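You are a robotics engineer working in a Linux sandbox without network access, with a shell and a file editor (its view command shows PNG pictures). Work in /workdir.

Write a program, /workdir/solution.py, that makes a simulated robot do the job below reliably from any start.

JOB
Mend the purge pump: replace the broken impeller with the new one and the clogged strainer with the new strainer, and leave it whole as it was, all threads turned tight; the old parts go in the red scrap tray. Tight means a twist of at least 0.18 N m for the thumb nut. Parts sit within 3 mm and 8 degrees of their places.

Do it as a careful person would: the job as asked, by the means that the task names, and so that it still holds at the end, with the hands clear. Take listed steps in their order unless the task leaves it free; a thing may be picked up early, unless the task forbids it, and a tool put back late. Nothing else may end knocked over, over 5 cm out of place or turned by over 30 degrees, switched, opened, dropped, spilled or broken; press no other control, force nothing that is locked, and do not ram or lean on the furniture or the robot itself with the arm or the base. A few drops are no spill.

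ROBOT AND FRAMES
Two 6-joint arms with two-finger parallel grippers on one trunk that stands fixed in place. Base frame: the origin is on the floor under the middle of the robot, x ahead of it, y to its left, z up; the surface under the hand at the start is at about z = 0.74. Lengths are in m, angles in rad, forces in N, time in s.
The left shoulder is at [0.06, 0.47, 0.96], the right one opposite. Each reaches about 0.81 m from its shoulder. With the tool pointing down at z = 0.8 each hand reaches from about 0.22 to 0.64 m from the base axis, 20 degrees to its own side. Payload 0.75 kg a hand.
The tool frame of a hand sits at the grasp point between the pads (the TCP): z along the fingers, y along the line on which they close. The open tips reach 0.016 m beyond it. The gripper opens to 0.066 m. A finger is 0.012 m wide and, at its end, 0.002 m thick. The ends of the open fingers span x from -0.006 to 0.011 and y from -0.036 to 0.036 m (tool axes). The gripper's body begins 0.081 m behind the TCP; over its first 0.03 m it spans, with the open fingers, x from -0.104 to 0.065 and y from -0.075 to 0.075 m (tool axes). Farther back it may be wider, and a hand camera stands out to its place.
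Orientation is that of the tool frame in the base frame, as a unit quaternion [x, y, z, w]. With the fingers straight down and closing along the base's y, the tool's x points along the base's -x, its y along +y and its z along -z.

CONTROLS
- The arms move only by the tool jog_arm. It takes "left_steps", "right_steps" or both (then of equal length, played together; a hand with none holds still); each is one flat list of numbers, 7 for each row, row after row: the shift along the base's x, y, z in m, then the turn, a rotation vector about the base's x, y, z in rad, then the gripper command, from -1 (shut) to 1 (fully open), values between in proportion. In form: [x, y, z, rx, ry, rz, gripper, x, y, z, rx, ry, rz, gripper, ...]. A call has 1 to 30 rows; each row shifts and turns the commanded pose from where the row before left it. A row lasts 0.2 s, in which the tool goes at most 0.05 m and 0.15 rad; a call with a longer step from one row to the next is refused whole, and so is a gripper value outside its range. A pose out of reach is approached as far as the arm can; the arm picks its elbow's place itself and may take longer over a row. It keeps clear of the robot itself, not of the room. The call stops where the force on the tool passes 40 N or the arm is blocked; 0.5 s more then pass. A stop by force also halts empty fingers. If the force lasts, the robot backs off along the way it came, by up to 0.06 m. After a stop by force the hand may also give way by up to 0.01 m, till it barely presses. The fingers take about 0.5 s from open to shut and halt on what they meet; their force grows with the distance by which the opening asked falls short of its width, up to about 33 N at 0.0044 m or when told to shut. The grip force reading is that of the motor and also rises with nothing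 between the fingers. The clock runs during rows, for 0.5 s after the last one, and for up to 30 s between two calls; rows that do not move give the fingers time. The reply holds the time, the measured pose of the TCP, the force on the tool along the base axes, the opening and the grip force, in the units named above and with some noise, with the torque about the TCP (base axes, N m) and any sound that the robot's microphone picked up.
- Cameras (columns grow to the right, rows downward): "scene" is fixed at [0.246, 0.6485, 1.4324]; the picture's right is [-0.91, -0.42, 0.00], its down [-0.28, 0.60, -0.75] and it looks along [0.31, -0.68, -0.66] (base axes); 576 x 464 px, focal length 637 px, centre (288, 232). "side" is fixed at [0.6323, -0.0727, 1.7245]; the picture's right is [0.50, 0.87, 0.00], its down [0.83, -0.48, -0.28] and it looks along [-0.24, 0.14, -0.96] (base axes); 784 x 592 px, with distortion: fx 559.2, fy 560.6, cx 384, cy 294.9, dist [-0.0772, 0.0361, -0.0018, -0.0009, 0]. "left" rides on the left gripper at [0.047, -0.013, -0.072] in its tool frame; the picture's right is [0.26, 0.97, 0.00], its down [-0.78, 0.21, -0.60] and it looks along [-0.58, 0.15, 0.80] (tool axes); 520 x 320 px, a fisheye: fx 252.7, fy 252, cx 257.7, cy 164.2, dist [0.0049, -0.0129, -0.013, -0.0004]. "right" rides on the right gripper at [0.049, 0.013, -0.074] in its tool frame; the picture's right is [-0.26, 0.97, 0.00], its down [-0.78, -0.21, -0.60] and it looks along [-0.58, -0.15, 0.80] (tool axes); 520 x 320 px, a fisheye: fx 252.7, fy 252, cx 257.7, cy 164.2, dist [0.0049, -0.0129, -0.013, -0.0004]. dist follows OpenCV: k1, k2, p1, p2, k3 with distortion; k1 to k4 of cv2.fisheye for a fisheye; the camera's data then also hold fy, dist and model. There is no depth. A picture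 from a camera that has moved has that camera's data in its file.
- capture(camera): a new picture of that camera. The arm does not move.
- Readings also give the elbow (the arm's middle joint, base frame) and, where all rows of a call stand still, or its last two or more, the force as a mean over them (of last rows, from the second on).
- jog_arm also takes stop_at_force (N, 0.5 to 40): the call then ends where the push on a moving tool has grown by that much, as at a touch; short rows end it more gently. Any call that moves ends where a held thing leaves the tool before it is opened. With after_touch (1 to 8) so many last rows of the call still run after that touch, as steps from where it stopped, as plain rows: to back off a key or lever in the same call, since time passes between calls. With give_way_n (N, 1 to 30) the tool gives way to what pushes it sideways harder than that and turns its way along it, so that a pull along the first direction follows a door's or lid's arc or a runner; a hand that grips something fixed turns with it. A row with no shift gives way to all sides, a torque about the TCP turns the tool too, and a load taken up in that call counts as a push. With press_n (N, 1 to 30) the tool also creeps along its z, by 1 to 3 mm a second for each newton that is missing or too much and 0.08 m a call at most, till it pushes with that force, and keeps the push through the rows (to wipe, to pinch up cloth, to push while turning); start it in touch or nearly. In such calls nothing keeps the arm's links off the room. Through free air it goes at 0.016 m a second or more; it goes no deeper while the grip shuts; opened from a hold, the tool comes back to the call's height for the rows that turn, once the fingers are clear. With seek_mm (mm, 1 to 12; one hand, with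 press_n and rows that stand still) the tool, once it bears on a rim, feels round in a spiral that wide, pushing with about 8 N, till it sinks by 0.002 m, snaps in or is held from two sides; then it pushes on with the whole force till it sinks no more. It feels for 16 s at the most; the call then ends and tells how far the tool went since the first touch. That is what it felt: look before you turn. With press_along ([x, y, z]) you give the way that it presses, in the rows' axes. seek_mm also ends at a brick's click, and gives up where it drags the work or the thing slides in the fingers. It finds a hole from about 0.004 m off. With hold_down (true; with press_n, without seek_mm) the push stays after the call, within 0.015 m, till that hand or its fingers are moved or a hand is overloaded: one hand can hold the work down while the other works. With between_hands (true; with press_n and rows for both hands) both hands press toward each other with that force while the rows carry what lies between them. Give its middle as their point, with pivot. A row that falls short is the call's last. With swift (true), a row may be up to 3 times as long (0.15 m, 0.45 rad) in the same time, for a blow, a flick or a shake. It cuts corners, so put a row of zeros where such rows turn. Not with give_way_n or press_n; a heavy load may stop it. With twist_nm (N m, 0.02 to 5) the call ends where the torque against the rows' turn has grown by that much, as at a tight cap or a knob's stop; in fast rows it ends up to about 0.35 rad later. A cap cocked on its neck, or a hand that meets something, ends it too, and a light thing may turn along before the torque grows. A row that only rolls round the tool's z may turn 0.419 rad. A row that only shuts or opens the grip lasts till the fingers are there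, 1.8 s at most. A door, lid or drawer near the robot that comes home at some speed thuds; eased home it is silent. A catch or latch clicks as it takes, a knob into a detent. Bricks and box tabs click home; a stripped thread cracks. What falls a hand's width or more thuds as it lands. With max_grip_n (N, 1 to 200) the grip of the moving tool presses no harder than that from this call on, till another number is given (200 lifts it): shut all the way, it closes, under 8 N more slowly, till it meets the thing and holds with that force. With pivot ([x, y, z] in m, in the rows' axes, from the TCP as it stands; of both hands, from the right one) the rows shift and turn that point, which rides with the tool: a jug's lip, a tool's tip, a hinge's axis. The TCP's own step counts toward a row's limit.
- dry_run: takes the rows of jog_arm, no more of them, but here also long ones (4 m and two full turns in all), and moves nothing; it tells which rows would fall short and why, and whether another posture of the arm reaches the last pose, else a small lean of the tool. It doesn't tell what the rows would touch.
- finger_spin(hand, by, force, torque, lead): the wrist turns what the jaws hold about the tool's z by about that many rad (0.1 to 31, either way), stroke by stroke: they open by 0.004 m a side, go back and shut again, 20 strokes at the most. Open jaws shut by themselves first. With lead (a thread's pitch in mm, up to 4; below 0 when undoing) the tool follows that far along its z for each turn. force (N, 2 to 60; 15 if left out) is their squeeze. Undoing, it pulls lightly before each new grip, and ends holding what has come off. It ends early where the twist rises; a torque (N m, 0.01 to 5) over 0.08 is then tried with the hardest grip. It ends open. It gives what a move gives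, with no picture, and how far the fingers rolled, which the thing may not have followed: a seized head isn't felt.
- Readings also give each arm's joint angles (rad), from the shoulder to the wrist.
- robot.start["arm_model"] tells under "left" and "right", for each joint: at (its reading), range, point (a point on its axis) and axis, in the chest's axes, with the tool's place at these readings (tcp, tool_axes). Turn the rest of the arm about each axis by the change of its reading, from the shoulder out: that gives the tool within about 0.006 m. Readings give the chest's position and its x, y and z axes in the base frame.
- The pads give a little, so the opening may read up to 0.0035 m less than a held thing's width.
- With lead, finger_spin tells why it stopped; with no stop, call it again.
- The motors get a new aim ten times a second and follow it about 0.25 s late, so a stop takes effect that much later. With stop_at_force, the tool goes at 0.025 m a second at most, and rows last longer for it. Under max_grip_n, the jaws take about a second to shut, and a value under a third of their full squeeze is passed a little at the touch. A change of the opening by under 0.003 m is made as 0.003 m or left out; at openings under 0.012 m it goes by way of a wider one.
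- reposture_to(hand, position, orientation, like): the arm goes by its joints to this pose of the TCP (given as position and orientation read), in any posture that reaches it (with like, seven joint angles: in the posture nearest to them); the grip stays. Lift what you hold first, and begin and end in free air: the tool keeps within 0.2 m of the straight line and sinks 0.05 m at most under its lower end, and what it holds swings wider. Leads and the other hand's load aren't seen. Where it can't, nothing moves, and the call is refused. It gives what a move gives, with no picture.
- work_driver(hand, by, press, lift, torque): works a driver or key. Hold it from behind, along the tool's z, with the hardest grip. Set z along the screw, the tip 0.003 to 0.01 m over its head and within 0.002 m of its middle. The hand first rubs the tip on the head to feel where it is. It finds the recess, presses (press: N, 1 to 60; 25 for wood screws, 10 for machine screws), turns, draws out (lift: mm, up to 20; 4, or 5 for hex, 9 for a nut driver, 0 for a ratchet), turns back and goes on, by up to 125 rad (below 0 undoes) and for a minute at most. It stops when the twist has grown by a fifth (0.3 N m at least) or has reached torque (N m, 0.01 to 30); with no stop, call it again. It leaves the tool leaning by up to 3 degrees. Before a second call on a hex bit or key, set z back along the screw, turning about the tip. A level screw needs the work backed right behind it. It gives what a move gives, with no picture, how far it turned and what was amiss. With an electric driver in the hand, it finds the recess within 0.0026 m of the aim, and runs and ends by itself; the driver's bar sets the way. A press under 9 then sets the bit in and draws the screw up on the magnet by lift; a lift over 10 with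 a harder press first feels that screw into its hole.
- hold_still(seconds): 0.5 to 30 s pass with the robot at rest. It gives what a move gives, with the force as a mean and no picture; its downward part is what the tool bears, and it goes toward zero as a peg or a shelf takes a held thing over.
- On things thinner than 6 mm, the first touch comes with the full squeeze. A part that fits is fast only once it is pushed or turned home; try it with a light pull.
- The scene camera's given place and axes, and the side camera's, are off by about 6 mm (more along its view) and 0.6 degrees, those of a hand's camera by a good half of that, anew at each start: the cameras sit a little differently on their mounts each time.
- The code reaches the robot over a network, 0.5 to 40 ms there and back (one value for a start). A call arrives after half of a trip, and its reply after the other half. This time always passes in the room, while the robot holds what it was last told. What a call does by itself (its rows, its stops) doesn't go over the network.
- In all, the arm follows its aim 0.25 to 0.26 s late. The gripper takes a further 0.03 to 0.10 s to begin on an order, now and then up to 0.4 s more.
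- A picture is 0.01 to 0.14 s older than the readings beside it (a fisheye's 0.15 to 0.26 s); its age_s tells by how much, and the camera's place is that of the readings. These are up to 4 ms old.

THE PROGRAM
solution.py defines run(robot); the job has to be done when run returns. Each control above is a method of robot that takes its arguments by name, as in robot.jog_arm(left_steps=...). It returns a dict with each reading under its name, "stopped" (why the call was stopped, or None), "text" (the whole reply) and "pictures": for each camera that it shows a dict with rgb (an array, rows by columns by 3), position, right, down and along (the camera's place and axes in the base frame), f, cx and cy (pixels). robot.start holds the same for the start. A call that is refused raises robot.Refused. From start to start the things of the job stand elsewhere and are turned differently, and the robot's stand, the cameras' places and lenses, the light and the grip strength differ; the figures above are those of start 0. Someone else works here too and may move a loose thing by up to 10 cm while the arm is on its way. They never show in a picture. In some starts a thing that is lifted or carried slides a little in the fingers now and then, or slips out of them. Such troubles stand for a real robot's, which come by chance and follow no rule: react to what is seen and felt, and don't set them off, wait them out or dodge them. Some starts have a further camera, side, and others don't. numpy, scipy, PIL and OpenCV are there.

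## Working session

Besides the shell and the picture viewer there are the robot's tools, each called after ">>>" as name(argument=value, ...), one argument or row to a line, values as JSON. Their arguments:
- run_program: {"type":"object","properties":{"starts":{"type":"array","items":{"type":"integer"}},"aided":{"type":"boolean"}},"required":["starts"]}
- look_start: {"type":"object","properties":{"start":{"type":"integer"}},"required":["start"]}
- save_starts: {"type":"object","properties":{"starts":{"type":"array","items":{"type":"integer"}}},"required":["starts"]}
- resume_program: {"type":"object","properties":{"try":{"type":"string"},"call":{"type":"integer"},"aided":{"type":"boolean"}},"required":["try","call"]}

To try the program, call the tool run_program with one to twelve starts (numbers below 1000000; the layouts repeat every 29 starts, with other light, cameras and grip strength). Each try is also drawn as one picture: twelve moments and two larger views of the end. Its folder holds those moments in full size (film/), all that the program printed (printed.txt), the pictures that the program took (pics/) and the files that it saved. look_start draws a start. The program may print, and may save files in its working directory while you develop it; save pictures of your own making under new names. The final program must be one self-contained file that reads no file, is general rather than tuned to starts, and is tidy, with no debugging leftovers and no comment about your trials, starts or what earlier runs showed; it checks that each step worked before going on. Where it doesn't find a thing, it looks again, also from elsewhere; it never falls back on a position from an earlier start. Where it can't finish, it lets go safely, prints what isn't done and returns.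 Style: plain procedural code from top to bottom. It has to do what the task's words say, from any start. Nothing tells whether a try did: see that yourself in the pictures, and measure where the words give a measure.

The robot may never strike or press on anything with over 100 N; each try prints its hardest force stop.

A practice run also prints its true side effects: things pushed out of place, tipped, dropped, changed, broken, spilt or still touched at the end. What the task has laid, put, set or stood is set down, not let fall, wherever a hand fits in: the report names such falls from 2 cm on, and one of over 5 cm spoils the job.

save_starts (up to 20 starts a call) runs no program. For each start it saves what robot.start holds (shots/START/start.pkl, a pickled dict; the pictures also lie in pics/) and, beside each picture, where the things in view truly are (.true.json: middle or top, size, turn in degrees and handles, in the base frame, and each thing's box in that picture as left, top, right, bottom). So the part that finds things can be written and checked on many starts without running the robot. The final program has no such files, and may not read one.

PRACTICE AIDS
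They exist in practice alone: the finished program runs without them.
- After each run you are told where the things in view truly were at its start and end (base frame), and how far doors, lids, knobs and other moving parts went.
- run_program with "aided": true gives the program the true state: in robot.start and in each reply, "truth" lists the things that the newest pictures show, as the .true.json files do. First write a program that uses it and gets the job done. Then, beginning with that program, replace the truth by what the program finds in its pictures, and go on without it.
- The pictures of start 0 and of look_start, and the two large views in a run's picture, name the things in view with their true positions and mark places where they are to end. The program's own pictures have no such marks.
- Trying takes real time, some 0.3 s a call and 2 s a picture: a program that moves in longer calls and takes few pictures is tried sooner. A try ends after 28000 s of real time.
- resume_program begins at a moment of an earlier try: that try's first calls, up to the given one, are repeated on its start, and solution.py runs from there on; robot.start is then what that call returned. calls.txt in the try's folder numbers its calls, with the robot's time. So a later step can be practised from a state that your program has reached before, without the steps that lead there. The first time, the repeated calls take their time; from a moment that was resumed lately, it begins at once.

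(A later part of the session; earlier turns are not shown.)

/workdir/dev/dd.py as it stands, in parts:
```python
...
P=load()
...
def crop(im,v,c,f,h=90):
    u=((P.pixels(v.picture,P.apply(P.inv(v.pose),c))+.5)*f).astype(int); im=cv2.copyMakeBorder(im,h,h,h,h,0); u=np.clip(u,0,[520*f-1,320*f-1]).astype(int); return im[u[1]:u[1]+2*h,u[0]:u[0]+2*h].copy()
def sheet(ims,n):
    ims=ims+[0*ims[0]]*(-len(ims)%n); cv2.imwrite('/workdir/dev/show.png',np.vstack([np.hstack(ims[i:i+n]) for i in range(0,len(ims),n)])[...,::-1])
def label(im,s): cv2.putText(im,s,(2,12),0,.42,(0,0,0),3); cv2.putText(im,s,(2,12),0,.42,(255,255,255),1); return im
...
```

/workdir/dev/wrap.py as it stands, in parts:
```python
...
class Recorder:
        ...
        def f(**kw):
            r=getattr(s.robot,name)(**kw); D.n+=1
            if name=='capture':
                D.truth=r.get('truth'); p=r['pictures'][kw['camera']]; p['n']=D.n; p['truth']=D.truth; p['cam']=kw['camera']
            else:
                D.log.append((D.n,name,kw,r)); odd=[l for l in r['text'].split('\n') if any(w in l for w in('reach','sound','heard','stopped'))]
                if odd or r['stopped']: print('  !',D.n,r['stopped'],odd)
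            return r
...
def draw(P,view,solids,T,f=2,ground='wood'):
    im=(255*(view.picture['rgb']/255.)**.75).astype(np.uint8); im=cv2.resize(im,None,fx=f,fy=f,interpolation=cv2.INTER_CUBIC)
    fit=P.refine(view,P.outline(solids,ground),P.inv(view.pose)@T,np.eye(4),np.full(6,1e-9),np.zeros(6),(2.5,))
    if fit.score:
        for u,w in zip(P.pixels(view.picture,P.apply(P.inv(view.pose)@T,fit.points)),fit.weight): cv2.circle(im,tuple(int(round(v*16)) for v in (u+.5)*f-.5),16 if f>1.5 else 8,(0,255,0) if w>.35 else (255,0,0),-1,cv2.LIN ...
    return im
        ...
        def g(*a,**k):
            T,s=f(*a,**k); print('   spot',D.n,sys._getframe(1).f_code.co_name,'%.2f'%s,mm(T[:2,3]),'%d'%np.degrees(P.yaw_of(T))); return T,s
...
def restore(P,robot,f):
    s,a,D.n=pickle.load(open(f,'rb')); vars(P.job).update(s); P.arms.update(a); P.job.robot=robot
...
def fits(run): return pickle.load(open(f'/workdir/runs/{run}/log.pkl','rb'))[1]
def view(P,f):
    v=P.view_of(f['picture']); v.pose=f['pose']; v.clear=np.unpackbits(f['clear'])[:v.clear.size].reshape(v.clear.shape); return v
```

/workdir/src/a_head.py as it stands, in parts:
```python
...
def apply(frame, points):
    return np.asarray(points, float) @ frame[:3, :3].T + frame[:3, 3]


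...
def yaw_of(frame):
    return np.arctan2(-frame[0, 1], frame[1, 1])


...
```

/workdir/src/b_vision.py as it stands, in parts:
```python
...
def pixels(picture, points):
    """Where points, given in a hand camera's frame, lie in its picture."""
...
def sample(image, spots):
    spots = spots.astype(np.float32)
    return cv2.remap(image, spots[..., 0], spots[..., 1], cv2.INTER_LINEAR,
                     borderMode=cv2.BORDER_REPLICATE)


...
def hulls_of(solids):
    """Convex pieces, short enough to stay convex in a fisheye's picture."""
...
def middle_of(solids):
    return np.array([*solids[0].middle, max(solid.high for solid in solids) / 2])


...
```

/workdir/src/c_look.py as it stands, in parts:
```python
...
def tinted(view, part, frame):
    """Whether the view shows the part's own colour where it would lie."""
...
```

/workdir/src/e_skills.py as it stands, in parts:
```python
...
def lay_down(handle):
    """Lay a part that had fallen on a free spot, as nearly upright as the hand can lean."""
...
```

```bash
cd /workdir/dev && cat > tn.py <<'E'
from dd import *
import re
def cases(pats):
    out=[]
    for run in sorted(sum([glob.glob('/workdir/runs/'+p) for p in pats],[])):
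        L=[l for l in open(run+'/out.txt') if l.startswith('RECOG')]
        if not L: continue
        F=fits(run.split('/')[-1]); restore(P,None,run+'/state_1.pkl')
        for l in L:
            m=re.match(r'RECOG (\d+) (.*) (\d\.\d\d) (\w+) t(\d+) (\S+) (\S+) (\S+) \| true ?(.*)',l); n=int(m[1]); c=np.array([m[6],m[7],m[8]],float)/1000; p=[q for q in P.job.parts if q.name==m[2]][0]
            G=[f for f in F if f['n']==n]; f=min(G,key=lambda f:np.linalg.norm(P.apply(f['T'],P.middle_of(p.shape))-c)+abs(f['score']-float(m[3])))
            t=m[9].split(); ok=bool(t) and np.linalg.norm(np.array(t[:2],float)/1000-c[:2])<.015
            out.append(dict(id=run.split('start')[-1]+':%d'%n,part=p,f=f,ok=ok,tilt=int(m[5]),true=int(t[4][1:]) if ok else -1,wood=P.arms[f['picture']['cam']].wood,c=c,score=f['score'],all=[(g['T'],g['score']) for g in G]))
    return out
def getview(c): v=view(P,c['f']); v.wood=c['wood']; return v
def tints(v,p,T):
    pts=np.vstack(P.hulls_of(p.shape[:1])); m=pts.mean(0); pts=np.array([m+(pts-m)*k for k in(.3,.55,.8)])
    u=P.pixels(v.picture,P.apply(P.inv(v.pose)@T,pts)); r,g,b=np.log((P.sample(v.rgb,u)+8)/(v.wood+8))[P.sample(v.clear,u)>0].T
    return np.c_[g,r-g,g-b]
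if __name__=='__main__':
    C=cases(['025_*','026_*']); pickle.dump(C,open('/tmp/cases.pkl','wb')); ims=[]
    for c in C:
        v=getview(c); t=P.tinted(v,c['part'],c['f']['T'])
        if t!=c['ok'] and c['score']>.37 or c['id']=='301:475':
            x=tints(v,c['part'],c['f']['T']); print(c['id'],c['part'].name,c['ok'],'%.2f'%c['score'],np.round(np.percentile(x,[15,50,85],axis=0).T,2).tolist(),np.round(c['wood']))
            ims.append(label(crop(draw(P,v,c['part'].shape,c['f']['T'],2.5),v,c['c'],2.5,80),c['id']))
    sheet(ims,9)
E
python3 tn.py
```

```text
201:511 new strainer False 0.44 [[-0.8, -0.52, -0.08], [-0.15, -0.13, -0.12], [-0.25, -0.23, -0.22]] [219. 183. 133.]
201:593 new strainer False 0.42 [[-1.04, -0.46, -0.1], [-0.15, -0.13, -0.12], [-0.25, -0.23, -0.21]] [219. 183. 133.]
201:604 new strainer False 0.41 [[-0.41, -0.3, -0.24], [-0.18, -0.17, -0.17], [-0.26, -0.26, -0.25]] [219. 183. 133.]
301:475 right nut True 0.48 [[-1.02, -0.71, -0.13], [0.08, 0.17, 0.23], [0.66, 0.86, 1.03]] [212. 183. 135.]
303:454 new strainer False 0.48 [[-0.53, -0.29, -0.22], [-0.18, -0.18, -0.16], [-0.26, -0.26, -0.24]] [191. 165. 122.]
303:481 new strainer False 0.48 [[-0.35, -0.15, -0.09], [-0.18, -0.17, -0.16], [-0.26, -0.25, -0.24]] [191. 165. 122.]
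303:506 new strainer False 0.45 [[-0.48, -0.23, -0.16], [-0.18, -0.17, -0.16], [-0.27, -0.26, -0.25]] [191. 165. 122.]
303:533 new strainer False 0.43 [[-0.42, -0.2, -0.15], [-0.19, -0.18, -0.16], [-0.26, -0.26, -0.24]] [191. 165. 122.]
304:158 left nut True 0.48 [[-0.64, -0.08, 0.01], [-0.01, 0.04, 0.16], [-0.16, 0.04, 0.26]] [254. 251. 188.]
304:170 left nut False 0.55 [[-0.02, 0.13, 0.19], [-0.03, -0.03, 0.01], [0.26, 0.33, 0.54]] [205. 178. 140.]
304:198 left nut True 0.56 [[-0.42, -0.01, 0.01], [-0.01, -0.0, 0.12], [-0.24, -0.04, 0.2]] [254. 251. 188.]
304:240 left nut True 0.51 [[-0.59, -0.04, 0.01], [-0.01, 0.02, 0.15], [-0.22, -0.02, 0.2]] [254. 251. 188.]
304:243 left nut False 0.39 [[-0.15, -0.06, 0.04], [0.0, 0.01, 0.01], [0.49, 0.55, 0.62]] [205. 178. 140.]
304:269 left nut True 0.54 [[-0.58, -0.04, 0.01], [-0.01, 0.01, 0.14], [-0.22, -0.01, 0.21]] [254. 251. 188.]
305:181 left nut True 0.64 [[-0.46, 0.05, 0.1], [-0.05, -0.05, 0.03], [-0.24, -0.13, 0.06]] [243. 230. 176.]
305:223 left nut True 0.60 [[-0.47, 0.03, 0.1], [-0.07, -0.06, 0.02], [-0.24, -0.12, 0.05]] [243. 230. 176.]
305:264 left nut True 0.62 [[-0.57, -0.02, 0.09], [-0.11, -0.07, 0.01], [-0.23, -0.13, 0.07]] [243. 230. 176.]
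305:307 left nut True 0.63 [[-0.43, 0.05, 0.1], [-0.07, -0.06, -0.0], [-0.24, -0.14, 0.05]] [243. 230. 176.]
307:545 right nut True 0.57 [[0.11, 0.29, 0.29], [-0.16, -0.16, -0.11], [-0.27, -0.26, -0.18]] [222. 188. 142.]
307:553 right nut False 0.44 [[-0.92, -0.89, -0.87], [0.02, 0.03, 0.03], [0.11, 0.13, 0.14]] [222. 188. 142.]
308:190 left nut True 0.49 [[-0.35, 0.11, 0.16], [-0.1, -0.07, 0.05], [-0.2, 0.02, 0.26]] [238. 215. 164.]
308:228 left nut True 0.54 [[-0.41, 0.05, 0.16], [-0.1, -0.05, 0.05], [-0.12, -0.02, 0.23]] [238. 215. 164.]
308:266 left nut True 0.49 [[-0.52, -0.01, 0.13], [-0.1, -0.06, 0.06], [-0.14, 0.02, 0.27]] [238. 215. 164.]
308:309 left nut True 0.51 [[-0.56, -0.05, 0.09], [-0.1, -0.06, 0.04], [-0.13, 0.04, 0.27]] [238. 215. 164.]
310:236 left nut True 0.56 [[0.14, 0.37, 0.38], [-0.17, -0.16, -0.09], [-0.23, -0.17, 0.11]] [204. 170. 134.]
310:271 left nut True 0.66 [[0.15, 0.35, 0.36], [-0.16, -0.15, -0.09], [-0.23, -0.2, -0.01]] [204. 170. 134.]
310:273 left nut True 0.49 [[0.07, 0.38, 0.39], [-0.18, -0.17, -0.07], [-0.21, -0.14, 0.02]] [204. 170. 134.]
310:313 left nut True 0.61 [[0.04, 0.36, 0.38], [-0.17, -0.16, -0.0], [-0.22, -0.07, 0.49]] [204. 170. 134.]
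310:315 left nut True 0.48 [[0.07, 0.35, 0.36], [-0.16, -0.15, -0.08], [-0.21, -0.14, 0.02]] [204. 170. 134.]
```

View /workdir/dev/show.png

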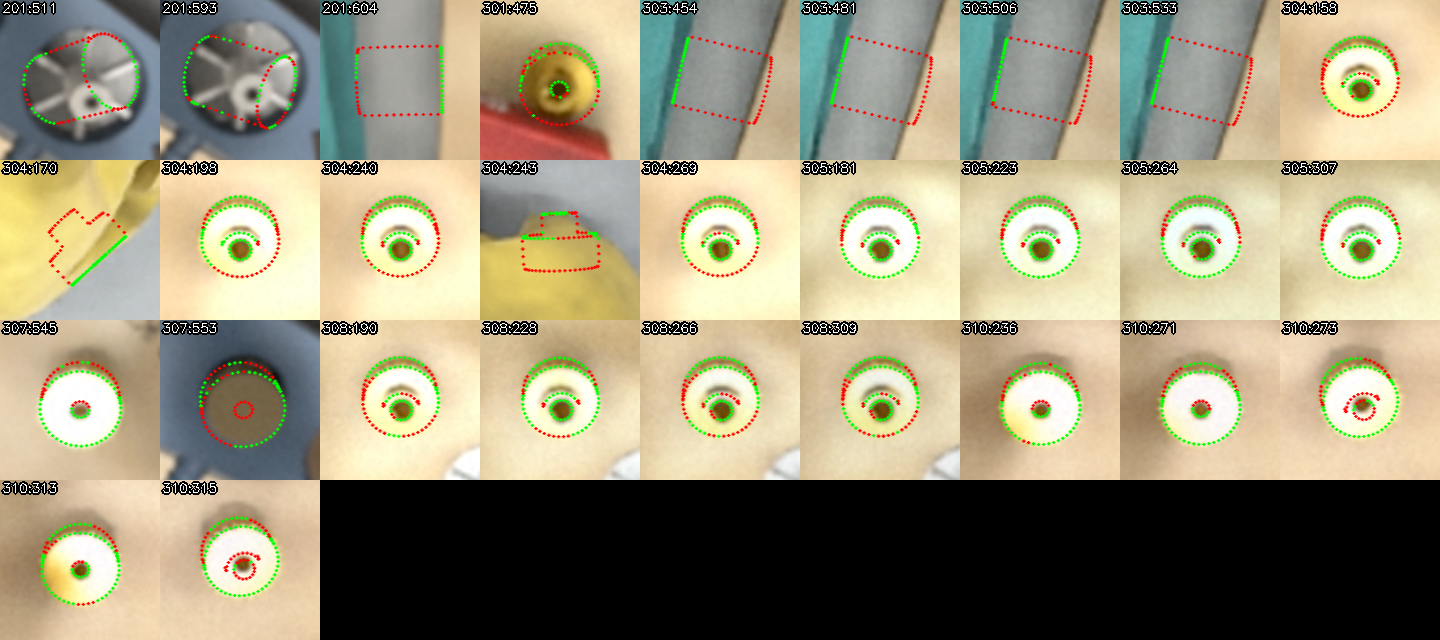

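```bash
cd /workdir/dev && cat > /tmp/w.py <<'E'
import sys; sys.path.insert(0,'/workdir/dev')
from dd import *
np.set_printoptions(precision=2,suppress=True)
restore(P,None,'/workdir/runs/026_start302/state_3.pkl'); a=P.arms['left']
def follow(h,path,press=False):
    if len(path)>10: print(np.array(path)[::4])
P.follow=follow; P.send=lambda *a,**k:None
fs=P.free_spot
def f(*a): r=fs(*a); print(a[1],r[:3,3],P.yaw_of(r)); return r
P.free_spot=f; P.lay_down(a.held)
E
python3 /tmp/w.py 2>&1 | head -20
```

```text
Traceback (most recent call last):
  File "/tmp/w.py", line 10, in <module>
    P.free_spot=f; P.lay_down(a.held)
                   ~~~~~~~~~~^^^^^^^^
  File "/workdir/dev/P.py", line 1398, in lay_down
  File "/tmp/w.py", line 9, in f
    def f(*a): r=fs(*a); print(a[1],r[:3,3],P.yaw_of(r)); return r
                 ~~^^^^
  File "/workdir/dev/P.py", line 1154, in free_spot
  File "/tmp/w.py", line 9, in f
    def f(*a): r=fs(*a); print(a[1],r[:3,3],P.yaw_of(r)); return r
                               ~^^^
IndexError: tuple index out of range
```

```bash
cd /workdir; ls; wc -l src/*; cat src/a_head.py src/b_vision.py
```

```text
dev
pics
runs
shots
solution.py
src
start0
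v
  376 src/a_head.py
  384 src/b_vision.py
  118 src/c_look.py
  203 src/d_survey.py
  481 src/e_skills.py
  224 src/f_steps.py
 1786 total
"""Mend the purge pump: open it, swap the impeller and the strainer, and close it tight.

The arms are soft and their readings are some millimetres off, so every grasp and fit is
measured with the hand's own camera, by laying the outline of the thing over the picture.
Poses are 4 x 4 matrices. A thing's frame stands at its foot, with z up.
"""
from itertools import product
from types import SimpleNamespace

import cv2
import numpy as np
from numpy.linalg import inv, norm
from scipy.optimize import least_squares
from scipy.spatial.transform import Rotation

HANDS = ("left", "right")
SIDE = {"left": 1, "right": -1}
JOINTS = [0, 1, 3, 4, 5, 6]     # the readings of the six joints that move
DOWN = np.diag([-1.0, 1.0, -1.0])
OPEN = 0.066                    # widest opening of a gripper
TIP = 0.016                     # from the TCP to the fingertips
WRIST = 0.2                     # from the wrist to the TCP
EASY_REACH = 0.545              # shoulder to wrist, seen from above, for steady work
FULL_REACH = 0.59               # shoulder to wrist at the most
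BOARD = 0.749                   # height of the board that the things stand on
BOARD_HALF = np.array([0.317, 0.17])
CARRY = BOARD + 0.135           # height of the fingertips on the way
LEANS = (-0.6, 0.75)            # how far the tool can lean with its fingertips on the board
STEEP = 1.3                     # from this tilt the cover, stood on one end, comes down upright
STUD = 0.066                    # from the middle of the pump to each stud
PITCH = 0.001
THREAD = 0.006                  # how far a nut rises till it is free
STROKE = 1.8                    # how far the fingers can turn a nut beside the domes
TWIST = 0.22                    # a tight nut takes this torque, with the wrist's friction
FIRM = 0.17                     # the noisy readings have to pass it by that much in all

job = SimpleNamespace()         # the robot, its last reply and what is known of the things
arms = {}


class Trouble(Exception):
    """A step did not work."""


def altered(record, **changes):
    return SimpleNamespace(**{**vars(record), **changes})


# ---------------------------------------------------------------- poses

def rot(vector):
    angle = norm(vector)
    if angle < 1e-12:
        return np.eye(3)
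    x, y, z = np.asarray(vector) / angle
    cross = np.array([[0, -z, y], [z, 0, -x], [-y, x, 0]])
    return np.eye(3) + np.sin(angle) * cross + (1 - np.cos(angle)) * cross @ cross


def pose(axes, place):
    frame = np.eye(4)
    frame[:3, :3], frame[:3, 3] = axes, place
    return frame


def level(x, y, z, yaw=0.0):
    return pose(rot([0, 0, yaw]), [x, y, z])


def nudge(change):
    return pose(rot(change[3:]), change[:3])


def raised(frame, height):
    return level(0, 0, height) @ frame


def apply(frame, points):
    return np.asarray(points, float) @ frame[:3, :3].T + frame[:3, 3]


def gap(goal, frame):
    """The shift and the turn that take the frame to the goal."""
    turn = Rotation.from_matrix(goal[:3, :3] @ frame[:3, :3].T).as_rotvec()
    return np.r_[goal[:3, 3] - frame[:3, 3], turn]


def partway(frame, change, share):
    return pose(rot(change[3:] * share) @ frame[:3, :3], frame[:3, 3] + change[:3] * share)


def square(axes):
    return Rotation.from_matrix(axes).as_matrix()


def wrap(angle, period=2 * np.pi):
    return (angle + period / 2) % period - period / 2


def yaw_of(frame):
    return np.arctan2(-frame[0, 1], frame[1, 1])


def tilt_of(frame):
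    return np.arccos(np.clip(frame[2, 2], -1, 1))


def tips_at(place, yaw, lean=0.0):
    """The tool with its fingertips at a place; it leans back from the way that yaw points."""
    return pose(rot([0, 0, yaw]) @ rot([0, -lean, 0]) @ DOWN, place) @ level(0, 0, -TIP)


def fingertips(frame):
    return apply(frame, [0, 0, TIP])


# ---------------------------------------------------------------- the arms' geometry

def arm_model(start, hand):
    given, chest = start["arm_model"][hand], np.array(start["chest position"])
    tcp = pose(square(np.array(given["tool_axes"]).T), given["tcp"] + chest)
    point, axis = np.array(given["point"])[JOINTS] + chest, np.array(given["axis"])[JOINTS]
    axis /= norm(axis, axis=1)[:, None]
    sign = np.r_[np.ones(5), -np.sign(axis[5] @ tcp[:3, 2])]    # a positive roll unscrews
    point[5], axis[5] = tcp[:3, 3], -tcp[:3, 2]
    return SimpleNamespace(tcp=tcp, point=point, axis=axis, sign=sign,
                           at=np.array(given["at"])[JOINTS] * sign)


def forward(hand, angles):
    """The tool's pose and the Jacobian at these joint angles."""
    model, frame, points, axes = arms[hand].model, np.eye(4), [], []
    for point, axis, angle in zip(model.point, model.axis, angles - model.at):
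        points.append(apply(frame, point))
        axes.append(frame[:3, :3] @ axis)
        turn = rot(axis * angle)
        frame = frame @ pose(turn, point - turn @ point)
    frame = frame @ model.tcp
    return frame, np.vstack([np.cross(axes, frame[:3, 3] - points).T, np.transpose(axes)])


def inverse(hand, goal, angles):
    for _ in range(40):
        frame, jacobian = forward(hand, angles)
        miss = gap(goal, frame)
        if np.abs(miss).max() < 1e-7:
            break
        change = np.linalg.solve(jacobian.T @ jacobian + 1e-7 * np.eye(6), jacobian.T @ miss)
        angles = angles + change * min(1, 0.3 / np.abs(change).max())
    return angles


def joints(hand):
    return np.array(job.reply[hand + "_joint angles"])[JOINTS] * arms[hand].model.sign


def width(hand):
    return job.reply[hand + "_width"]


def errors(hand):
    """What is known of the errors of the six joint readings and of the camera's mount."""
    return job.state[12 * HANDS.index(hand):][:12]


def true_forward(hand, angles):
    return forward(hand, angles + errors(hand)[:6])


def true_inverse(hand, goal, angles):
    offset = errors(hand)[:6]
    return inverse(hand, within_reach(hand, goal), angles + offset) - offset


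def tool(hand):
    return true_forward(hand, joints(hand))[0]


def mount(hand):
    return nudge(errors(hand)[6:]) @ arms[hand].mount


def pump():
    return level(job.state[24], job.state[25], BOARD, job.state[26])


def learn(slopes, miss, noise):
    """A Kalman step on the errors of both arms and the place of the pump."""
    gain = job.doubt @ slopes.T @ inv(slopes @ job.doubt @ slopes.T + np.diag(np.square(noise)))
    job.state = job.state + gain @ miss
    job.doubt = job.doubt - gain @ slopes @ job.doubt


def shoulder(hand):
    return arms[hand].model.point[1]


def reach(hand, place):
    return norm(np.asarray(place)[..., :2] - shoulder(hand)[:2], axis=-1)


def outward(hand, place):
    return np.arctan2(place[1] - shoulder(hand)[1], place[0] - shoulder(hand)[0])


def lean_for(hand, place, yaw):
    """The least lean of the tool that keeps the wrist within easy reach."""
    for lean in np.arange(0, 0.7, 0.02):
        wrist = apply(tips_at(place, yaw, lean), [0, 0, -WRIST])
        if reach(hand, wrist) < EASY_REACH + 0.14 * max(0, lean - 0.45):
            break
    return lean


def within_reach(hand, goal):
    """The goal, drawn level towards the shoulder as far as the arm's length asks."""
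    wrist = apply(goal, [0, 0, -WRIST]) - shoulder(hand)
    excess = max(0, 1 - np.sqrt(FULL_REACH ** 2 - wrist[2] ** 2) / norm(wrist[:2]))
    return level(*(-excess * wrist[:2]), 0) @ goal


def attainable(hand, goal):
    """Whether the arm takes this pose with its elbow and wrist well away from their ends."""
    angles = inverse(hand, goal, joints(hand))
    there = norm(gap(goal, forward(hand, angles)[0])) < 1e-4
    return there and angles[2] > 0.6 and 0.45 < angles[4] < 1.85 and abs(wrap(angles[5])) < 2.7


# ---------------------------------------------------------------- moving

def send(hand, aims, **options):
    """Jog through joint aims; a plain number among them is a new opening of the fingers."""
    arm, rows = arms[hand], []
    for aim in aims:
        if np.isscalar(aim):
            arm.opening, aim = aim, arm.aim
        start = forward(hand, arm.aim)[0]
        if np.array_equal(aim[:5], arm.aim[:5]):
            change = np.r_[0, 0, 0, start[:3, 2] * (arm.aim[5] - aim[5])]
            count = int(norm(change) / 0.415) + 1
        else:
            change = gap(forward(hand, aim)[0], start)
            count = int(max(norm(change[:3]) / 0.049, norm(change[3:]) / 0.149)) + 1
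        rows += [[*(change / count), 2 * arm.opening / OPEN - 1]] * count
        arm.aim = aim
    for first in range(0, len(rows), 30):
        steps = {hand + "_steps": np.ravel(rows[first:first + 30]).tolist()}
        job.reply = job.robot.jog_arm(**steps, **options)
        if job.reply["stopped"] or "out of reach" in job.reply["text"]:
            arm.load = 0
            arm.aim = aim_for(hand, joints(hand))
            raise Trouble(f"the {hand} arm {job.reply['stopped'] or 'fell short'}")


def aim_for(hand, angles, way=0):
    """The aim that holds these angles against the sag, or drives them one way against friction."""
    frame, jacobian = forward(hand, angles)
    tool_lever = np.cross(jacobian[3:].T, frame[:3, 2])[:, 2]
    arm_lever = jacobian[2] - WRIST * tool_lever
    sag = arm_lever * [0, 0.0414, 0.0204, 0, 0, 0] + tool_lever * [0, 0, 0, 0.005, 0.005, 0]
    play = np.array([0.0021, 0.0024 - 0.0243 * arm_lever[1], 0.0056, 0.0021, 0.0024, 0.0014])
    return angles + sag + way * play + arms[hand].load * (jacobian[2] / 220 + 0.033 * way * play)


def follow(hand, path, press=False):
    """Drive the joints along a path; then ease off, unless the hand is to keep pressing."""
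    arm, way, aims = arms[hand], np.zeros(6), []
    for before, angles in zip([joints(hand)] + path, path):
        if np.abs(angles - before)[:5].max() > 0.6 or angles[2] < 0.45:
            raise Trouble(f"the {hand} arm can't go that way smoothly")
        way = np.where(np.abs(angles - before) > 3e-4, np.sign(angles - before), way)
        aims.append(aim_for(hand, angles, way))
    send(hand, aims + aims[-1:] + ([] if press else [aim_for(hand, path[-1])]))
    if not press:       # the sum of the rows drifts off the true command; the joints tell by how much
        arm.aim = arm.aim + 0.12 * np.clip(aim_for(hand, joints(hand)) - arm.aim, -0.03, 0.03)


def move(hand, *goals, speed=0.15, opening=None, press=False):
    """Take the tool through these poses on straight lines; empty fingers open on the way."""
    if opening and not arms[hand].held:
        arms[hand].opening = opening
    start, path = tool(hand), [joints(hand)]
    for goal in goals:
        goal = within_reach(hand, goal)
        change, first = gap(goal, start), len(path)
        count = int(max(norm(change[:3]) / (0.2 * speed), norm(change[3:]) / 0.12)) + 1
        for share in np.arange(1, count + 1) / count:
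            path.append(true_inverse(hand, partway(start, change, share), path[-1]))
        rolls = np.linspace(path[first - 1][5], wrap(path[-1][5]), count + 1)[1:]
        for angles, roll in zip(path[first:], rolls):
            angles[5] = roll
        start = goal
    follow(hand, path[1:], press)


def tip_state(hand, angles):
    """Pose and Jacobian of the point between the fingertips."""
    frame, jacobian = true_forward(hand, angles)
    jacobian[:3] += np.cross(jacobian[3:].T, TIP * frame[:3, 2]).T
    return frame @ level(0, 0, TIP), jacobian


def creep(hand, goal, press=False, speed=0.02):
    """A short way by shoulder and wrist alone; friction keeps the other joints still."""
    angles, path = joints(hand), []
    start, end = fingertips(tool(hand)), fingertips(goal)
    for place in np.linspace(start, end, int(norm(end - start) / (0.2 * speed)) + 2)[1:]:
        angles = angles.copy()
        for _ in range(2):
            frame, jacobian = tip_state(hand, angles)
            angles[[1, 3, 4]] += np.linalg.solve(jacobian[:3, [1, 3, 4]], place - frame[:3, 3])
        path.append(angles)
    follow(hand, path, press)


def settle(hand, goal, across=0.001, height=0.002, tilt=0.03, yaw=0.03, tries=5):
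    """Correct the tool's pose till the fingertips are that near to where the goal has them."""
    extra = np.zeros(6)
    for attempt in range(tries):
        angles = joints(hand)
        frame, jacobian = tip_state(hand, angles)
        miss = gap(goal @ level(0, 0, TIP), frame)
        if norm(miss[3:5]) > tilt and attempt < tries - 2:
            rows, used = range(6), range(6)
        elif abs(miss[2]) > height:
            rows, used = [0, 1, 2, 5], [1, 3, 4, 5]
        elif norm(miss[:2]) > across or abs(miss[5]) > yaw:
            rows, used = [0, 1, 5], [3, 4, 5]
        else:
            return
        change = np.zeros(6)
        change[used] = np.linalg.solve(jacobian[np.ix_(rows, used)], miss[rows])
        change *= (np.abs(change) > 0.0015) * min(1, 0.2 / np.abs(change).max())
        follow(hand, [angles + change + extra * ((change + extra) * change > 0)])
        extra += 0.35 * (angles + change - joints(hand)) * (change != 0)


def relax(hand):
    send(hand, [aim_for(hand, joints(hand))])


def rolled(hand, roll):
    return np.r_[arms[hand].aim[:5], roll]


def overhead(frame):
    return raised(frame, max(0, CARRY - fingertips(frame)[2]))


def other(hand):
    return HANDS[hand == "left"]


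def travel(hand, goal, opening=None):
    """Up, over everything on the board, and down to the goal; an idle hand makes way first."""
    if not arms[other(hand)].parked and not arms[other(hand)].load:
        park(other(hand))
    fly(hand, goal, opening)


def fly(hand, goal, opening):
    arms[hand].parked = False
    if overhead(tool(hand))[2, 3] > tool(hand)[2, 3] + 0.01:
        move(hand, overhead(tool(hand)), speed=0.1)
    move(hand, overhead(goal), overhead(goal), goal, opening=opening)


def park(hand):
    fly(hand, tips_at([0.28, 0.42 * SIDE[hand], 0.98], 0), OPEN)
    arms[hand].parked = True


def working_first():
    return sorted(HANDS, key=lambda hand: arms[hand].parked)


# ---------------------------------------------------------------- cameras

def pixels(picture, points):
    """Where points, given in a hand camera's frame, lie in its picture."""
    radius = np.hypot(points[..., 0], points[..., 1]) + 1e-12
    angle = np.arctan2(radius, points[..., 2])
    k1, k2, k3, k4 = picture["dist"]
    a2 = np.minimum(angle * angle, 1.7)
    scale = angle * (1 + a2 * (k1 + a2 * (k2 + a2 * (k3 + a2 * k4)))) / radius
    return np.stack([picture["cx"] + picture["f"] * points[..., 0] * scale,
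                     picture["cy"] + picture["fy"] * points[..., 1] * scale], -1)


def sample(image, spots):
    spots = spots.astype(np.float32)
    return cv2.remap(image, spots[..., 0], spots[..., 1], cv2.INTER_LINEAR,
                     borderMode=cv2.BORDER_REPLICATE)
< truncated lines 410-494 >
...beneath(0.029, 0.013)]
TRAY = [box(0, 0, 0.065, 0.055, 0, 0.025, "red", "red", "tb")]
TRAY_WALLS = [box(0.063 * x, 0.053 * y, 0.002 if x else 0.065, 0.002 if y else 0.055, 0, 0.025)
              for x, y in ((-1, 0), (1, 0), (0, -1), (0, 1))]
PUMP_BASE = [box(0, 0, 0.0914, 0.0544, 0.0042, 0.0072, "plate", "plate", "tb"),
             drum(-0.022, 0.024, 0, 0.0455, "any", "any", ""),
             drum(0.028, 0.016, 0, 0.0455, "blue", "blue", ""),
             box(-0.022, 0.04, 0.006, 0.014, 0.05, 0.063, "any", "any", ""),
             box(0.022, 0.04, 0.006, 0.014, 0.05, 0.063, "any", "any", ""),
             drum(-STUD, 0.0026, 0.066, 0.088, "steel", "steel", ""),
             drum(STUD, 0.0026, 0.066, 0.088, "steel", "steel", "")]
PUMP_SHUT = [box(0, 0, 0.0795, 0.0284, 0.0455, 0.069, "blue", "blue", "bv")]
PUMP_OPEN = [box(0, 0, 0.0795, 0.0286, 0.046, 0.066, "deck", "flank"),
             hole(-0.0215, 0.0225, 0.066, "well"), hole(0.029, 0.013, 0.066, "well")]


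def pump_shape():
    """The pump with the parts that are on it now."""
    solids = PUMP_BASE + (PUMP_SHUT if job.cover.where == "pump" else PUMP_OPEN)
    for part in job.parts:
        if part.where == "pump":
            solids = solids + shifted(part.shape, *np.add(part.seat, [*part.aside, part.rise]))
    return solids


def hulls_of(solids):
    """Convex pieces, short enough to stay convex in a fisheye's picture."""
    hulls, angles = [], np.linspace(0, 2 * np.pi, 24, endpoint=False)
    for solid in solids:
        rings = [np.c_[np.cos(angles), np.sin(angles)]] if solid.round else [
            [(x + dx, y) for dx in (0, 0.25) for y in (-1, -0.5, 0, 0.5, 1)] for x in np.arange(-1, 1, 0.25)]
        hulls += [[(*spot, z) for spot in solid.middle + solid.half * ring
                   for z in (solid.low, solid.high)] for ring in rings]
    return hulls


def middle_of(solids):
    return np.array([*solids[0].middle, max(solid.high for solid in solids) / 2])


def lowest(solids, frame):
    return apply(frame, np.vstack(hulls_of(solids)))[:, 2].min()


def finger_hulls(opening):
    blade = [(0.008, 0, 0.016), (0.008, 0.002, 0.016), (-0.0014, 0, 0.016), (-0.026, 0.0066, -0.052),
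             (0.018, 0.023, -0.033), (0.018, 0.005, -0.033), (0.01, 0.007, -0.066),
             (-0.02, 0.007, -0.066)]
    knuckle = [(0.0175 + 0.0085 * np.cos(angle), y, -0.044 + 0.0085 * np.sin(angle))
               for angle in np.linspace(-1, 2, 8) for y in (0.0055, 0.0265)]
    knuckle += [(0.022, 0.007, -0.07), (0.022, 0.03, -0.07), (-0.02, 0.007, -0.066)]
    return [(np.array(hull) + [0, opening / 2, 0]) * [1, side, 1]
            for side in (-1, 1) for hull in (blade, knuckle)]


def finger_edges(hand, opening):
    points, ways, signs = [], [], []
    for side in (-1, 1):
        lines = [((0.0086, 0.0023, 0.0154), (0.0149, 0.0152, -0.0145), 20, -1)]
        if side == SIDE[hand] or opening > 0.045:
            lines += [((-0.0016, 0.0001, 0.0142), (-0.0226, 0.006, -0.0452), 24, 1),
                      ((0.006, 0, 0.016), (0.001, 0, 0.016), 5, 1)]
        for start, end, count, dark in lines:
            line = (np.linspace(start, end, count) + [0, opening / 2, 0]) * [1, side, 1]
            points += list(line)
            ways += [(line[1] - line[0]) / norm(line[1] - line[0])] * count
            signs += [[dark * side, 0]] * count
    return np.array(points), np.array(ways), np.array(signs)


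def distance(solids, frame, points):
    """How far each point is from the nearest of the solids."""
    points, nearest = apply(inv(frame), points), np.inf
    for solid in solids:
        offset = np.abs(points[..., :2] - solid.middle)
        across = (np.maximum(norm(offset, axis=-1) - solid.half[0], 0) if solid.round
                  else norm(np.maximum(offset - solid.half, 0), axis=-1))
        nearest = np.minimum(nearest, np.hypot(across, np.maximum(points[..., 2] - solid.high, 0)))
    return nearest


def cast(solids, eye, points, ground, shrink=0.0):
    """Where the rays from the eye through the points first meet a solid, and the paint there."""
    rays = points - eye
    rays[np.abs(rays) < 1e-9] = 1e-9
    flat = rays[:, :2]
    nearest = np.full(len(points), np.inf)
    paint = np.tile(np.array(PAINT[ground], float), (len(points), 1))
    for solid in solids:
        start, half = eye[:2] - solid.middle, solid.half - shrink
        lids = np.sort((np.array([solid.low, solid.high - shrink]) - eye[2]) / rays[:, 2:], 1)
        if solid.round:
            length = (flat ** 2).sum(1)
            middle = -(flat @ start) / length
            chord = middle ** 2 - (start @ start - half[0] ** 2) / length
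            chord = np.sign(chord) * np.sqrt(np.abs(chord))
            near, far = middle - chord, middle + chord
        else:
            walls = np.sort([(-half - start) / flat, (half - start) / flat], 0)
            near, far = walls[0].max(1), walls[1].min(1)
        enter = np.maximum(near, lids[:, 0])
        hit = (enter > 0) & (enter < np.minimum(far, lids[:, 1])) & (enter < nearest)
        nearest[hit] = enter[hit]
        paint[hit] = np.where((near > lids[:, 0])[hit, None], PAINT[solid.side], PAINT[solid.top])
    return nearest, paint


def wire(solids, eye):
    """Points along the solids' lines, and the way that each line runs there."""
    points, ways, straight = [], [], []
    for solid in solids:
        lines = solid.lines + "b" * int(eye[2] < solid.low)
        heights = [z for z, key in ((solid.high, "t"), (solid.low, "b")) if key in lines]
        if solid.round:
            radius, towards = solid.half[0], eye[:2] - solid.middle
            angles = np.linspace(0, 2 * np.pi, min(60, int(3200 * radius) + 6), endpoint=False)
            ring = np.c_[np.cos(angles), np.sin(angles), 0 * angles]
            for z in heights:
                points.append([*solid.middle, z] + radius * ring)
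                ways.append(np.cross([0, 0, 1], ring))
            spread = np.arccos(min(1, radius / norm(towards)))
            angles = np.arctan2(towards[1], towards[0]) + np.array([-spread, spread])
            posts = solid.middle + radius * np.c_[np.cos(angles), np.sin(angles)]
        else:
            posts = solid.middle + solid.half * [(-1, -1), (1, -1), (1, 1), (-1, 1)]
            straight += [((*posts[k - 1], z), (*posts[k], z)) for z in heights for k in range(4)]
        if "v" in lines:
            straight += [((*post, solid.low), (*post, solid.high)) for post in posts]
    for start, end in np.array(straight):
        count = int(np.clip(norm(end - start) / 0.0025, 2, 60))
        points.append(start + (end - start) * (np.arange(count)[:, None] + 0.5) / count)
        ways.append(np.tile((end - start) / norm(end - start), (count, 1)))
    return np.vstack(points), np.vstack(ways)


def outline(solids, ground="wood"):
    """A function that gives the edges which an eye sees: their points, ways and signs."""
    def edges(eye):
        points, ways = wire(solids, eye)
        across, far = np.cross(points - eye, ways), norm(points - eye, axis=1)
        size = norm(across, axis=1) + 1e-12
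        across *= (0.0005 * far / size)[:, None]
        one = cast(solids, eye, points - across, ground)[1]
        other = cast(solids, eye, points + across, ground)[1]
        signs = 1.0 * (other[:, ::2] > one[:, 1::2]) - (one[:, ::2] > other[:, 1::2])
        seen = cast(solids, eye, points, ground, 1e-4)[0] > 0.999
        seen &= (size > 0.25 * far) & (one != other).any(1)
        return points[seen], ways[seen], signs[seen]
    return edges


# ---------------------------------------------------------------- fitting outlines to pictures
# A thing's pose in the camera is sought as outer @ nudge(change) @ inner,
# where doubt tells how large each of the six parts of the change may be.

def trace(view, frame, points, ways):
    """The edge points in the picture, their normals, and which of them are in sight."""
    spots = pixels(view.picture, apply(frame, points))
    along = pixels(view.picture, apply(frame, points + 1e-4 * ways)) - spots
    along /= norm(along, axis=1)[:, None] + 1e-12
    column, row = np.clip(np.round(spots).astype(int), 0, np.array(view.clear.shape[::-1]) - 1).T
    return spots, np.c_[-along[:, 1], along[:, 0]], view.clear[row, column] > 0


def crossings(view, spots, normals, signs, span):
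    """The three strongest edges across each spot: how far off they are, and how sure."""
    offsets = np.arange(-span - 1, span + 1.01, 0.5)
    lines = spots[:, None] + offsets[:, None] * normals[:, None]
    along = normals[:, None, ::-1] * [1, -1]
    tones = sum(sample(view.tones, lines + k * along) for k in (-1.5, 0, 1.5)) / 3
    slope = tones[:, 2:] - tones[:, :-2]
    mean = cv2.blur(tones, (17, 1), borderType=cv2.BORDER_REPLICATE)[:, 1:-1] + [30, 0]
    slope[..., 1] -= slope[..., 0] * mean[..., 1] / mean[..., 0]
    slope = slope / mean[..., :1]
    slope = np.where(signs[:, None] != 0, slope * signs[:, None], 0.8 * np.abs(slope))
    strength = np.maximum(slope.sum(-1), 0)
    before, here, after = strength[:, :-2], strength[:, 1:-1], strength[:, 2:]
    peaks = np.where((here > before) & (here >= after), here, 0)
    places = offsets[2:-2] + 0.25 * (before - after) / np.minimum(before - 2 * here + after, -1e-9)
    best = np.argsort(-peaks, axis=1)[:, :3]
    peaks = np.take_along_axis(peaks, best, 1)
    trust = peaks ** 2 / (peaks ** 2 + 0.025 ** 2) * np.sqrt(peaks / (peaks[:, :1] + 1e-9))
    return np.take_along_axis(places, best, 1), trust


def refine(view, edges, outer, inner, doubt, change, spans=(6, 3, 2.5)):
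    """Draw the outline onto the nearest edges. The score is the share of it that lies on one."""
    for span in spans:
        frame = outer @ nudge(change) @ inner
        points, ways, signs = edges(inv(frame)[:3, 3])
        spots, normals, seen = trace(view, frame, points, ways)
        if seen.sum() < 12:
            return SimpleNamespace(change=change, score=0.0, weight=np.zeros(0))
        points, spots, normals = points[seen], spots[seen], normals[seen]
        places, trust = crossings(view, spots, normals, signs[seen], span)

        def moved(change):
            now = pixels(view.picture, apply(outer @ nudge(change) @ inner, points))
            return ((now - spots) * normals).sum(1)

        slopes = np.array([moved(change + 1e-5 * unit) / 1e-5 for unit in np.eye(6)]).T * doubt
        for blur in np.geomspace(0.6 * span, max(0.8, 0.2 * span), 6):
            misses = places - moved(change)[:, None]
            weights = trust / (1 + (misses / blur) ** 2) ** 2
            best = np.arange(len(points)), weights.argmax(1)
            pull = slopes.T * weights[best] / (2 * blur) ** 2
            change = change + doubt * np.linalg.solve(pull @ slopes + np.eye(6),
                                                      pull @ misses[best] - change / doubt)
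    return SimpleNamespace(change=change, score=weights[best].mean(), weight=weights[best],
                           points=points, normals=normals,
                           hits=spots + normals * places[best][:, None])


def guesses(view, edges, outer, inner, doubt, knee=0.06):
    """The four likeliest changes, out of many that are tried on an ever sharper picture."""
    random = np.random.default_rng(0)
    points, ways, signs = edges(inv(outer @ inner)[:3, 3])
    if len(points) == 0:
        return np.zeros((1, 6))
    normals, seen = trace(view, outer @ inner, points, ways)[1:]
    some = np.argsort(random.random(len(points)) - 0.3 * seen)[:140]
    points, normals, signs = apply(inner, points[some]), np.float32(normals[some]), signs[some]
    light = view.tones[..., 0] + 30
    tones = cv2.GaussianBlur(np.dstack([np.log(light), view.tones[..., 1] / light]), (0, 0), 0.8)
    slopes = np.dstack(np.gradient(tones, axis=(1, 0))) * view.clear[..., None]
    changes = np.vstack([np.zeros(6), random.normal(size=(6000, 6)) * doubt])
    for blur, spread in ((4, 0.2), (2.5, 0.09), (1.5, 0)):
        field = cv2.GaussianBlur(slopes, (0, 0), blur) * (2.5 * blur) * view.clear[..., None]
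        turns = outer[:3, :3] @ Rotation.from_rotvec(changes[:, 3:]).as_matrix()
        placed = points @ turns.transpose(0, 2, 1) + apply(outer, changes[:, :3])[:, None]
        spots = pixels(view.picture, np.float32(placed))
        slope = sample(field, spots)
        slope = slope[..., :2] * normals[:, :1] + slope[..., 2:] * normals[:, 1:]
        power = np.maximum(np.where(signs != 0, slope * signs, 0.5 * np.abs(slope)).sum(-1), 0) ** 2
        scores = (power / (power + knee ** 2)).mean(1) - 0.002 * ((changes / doubt) ** 2).sum(1)
        best = []
        for index in np.argsort(-scores)[:600]:
            if not best or np.abs(spots[best] - spots[index]).mean((1, 2)).min() > 0.8 * blur:
                best.append(index)
            if len(best) == 20:
                break
        scatter = random.normal(size=(100, len(best), 6)) * doubt * spread
        scatter[0] = 0
        changes = (changes[best] + scatter).reshape(-1, 6)
    return changes[:4]


def locate(view, solids, guess, doubt, pivot=None, ground="wood"):
    """Where the view shows the solids, near a guessed pose, and the score of the fit."""
    if abs(guess[2, 2]) < 0.3:      # the light falls on the side of a thing that lies
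        solids = [altered(solid, top=solid.side, side=solid.top) for solid in solids]
    pivot = guess if pivot is None else pivot
    problem = view, outline(solids, ground), inv(view.pose) @ pivot, inv(pivot) @ guess, np.array(doubt)
    fits = [refine(*problem, change) for change in guesses(*problem)]
    best = max(fits, key=lambda fit: fit.score * fit.weight.sum())
    return pivot @ nudge(best.change) @ inv(pivot) @ guess, best.score


def calibrate(hand):
    """Over the bare board: find the camera's true place on the hand, and the board's colour."""
    doubt = np.array([0.002, 0.002, 0.0045, 0.005, 0.005, 0.005])
    inner, change, fits = inv(arms[hand].mount), None, []
    for opening in (OPEN, 0.02):
        send(hand, [opening])
        view = view_of(job.robot.capture(camera=hand)["pictures"][hand])
        problem = view, lambda eye: finger_edges(hand, width(hand)), np.eye(4), inner
        if change is None:
            change = guesses(*problem, 1.4 * doubt, knee=0.5)[0]
        fits.append(refine(*problem, 4 * doubt, change, (4, 3, 3)))
        change = fits[-1].change
        if fits[-1].score < 0.5:
            raise Trouble(f"the {hand} camera does not show the fingers clearly")

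    def misses(change):
        return np.hstack([change / doubt] + [
            ((pixels(view.picture, apply(nudge(change) @ inner, fit.points)) - fit.hits)
             * fit.normals).sum(1) * np.sqrt(fit.weight) / 0.4 for fit in fits])

    arms[hand].mount = inv(nudge(least_squares(misses, change, x_scale=doubt).x) @ inner)
    arms[hand].wood = np.median(view.rgb[20:110, 170:350], axis=(0, 1))
    arms[hand].calibrated = True
```

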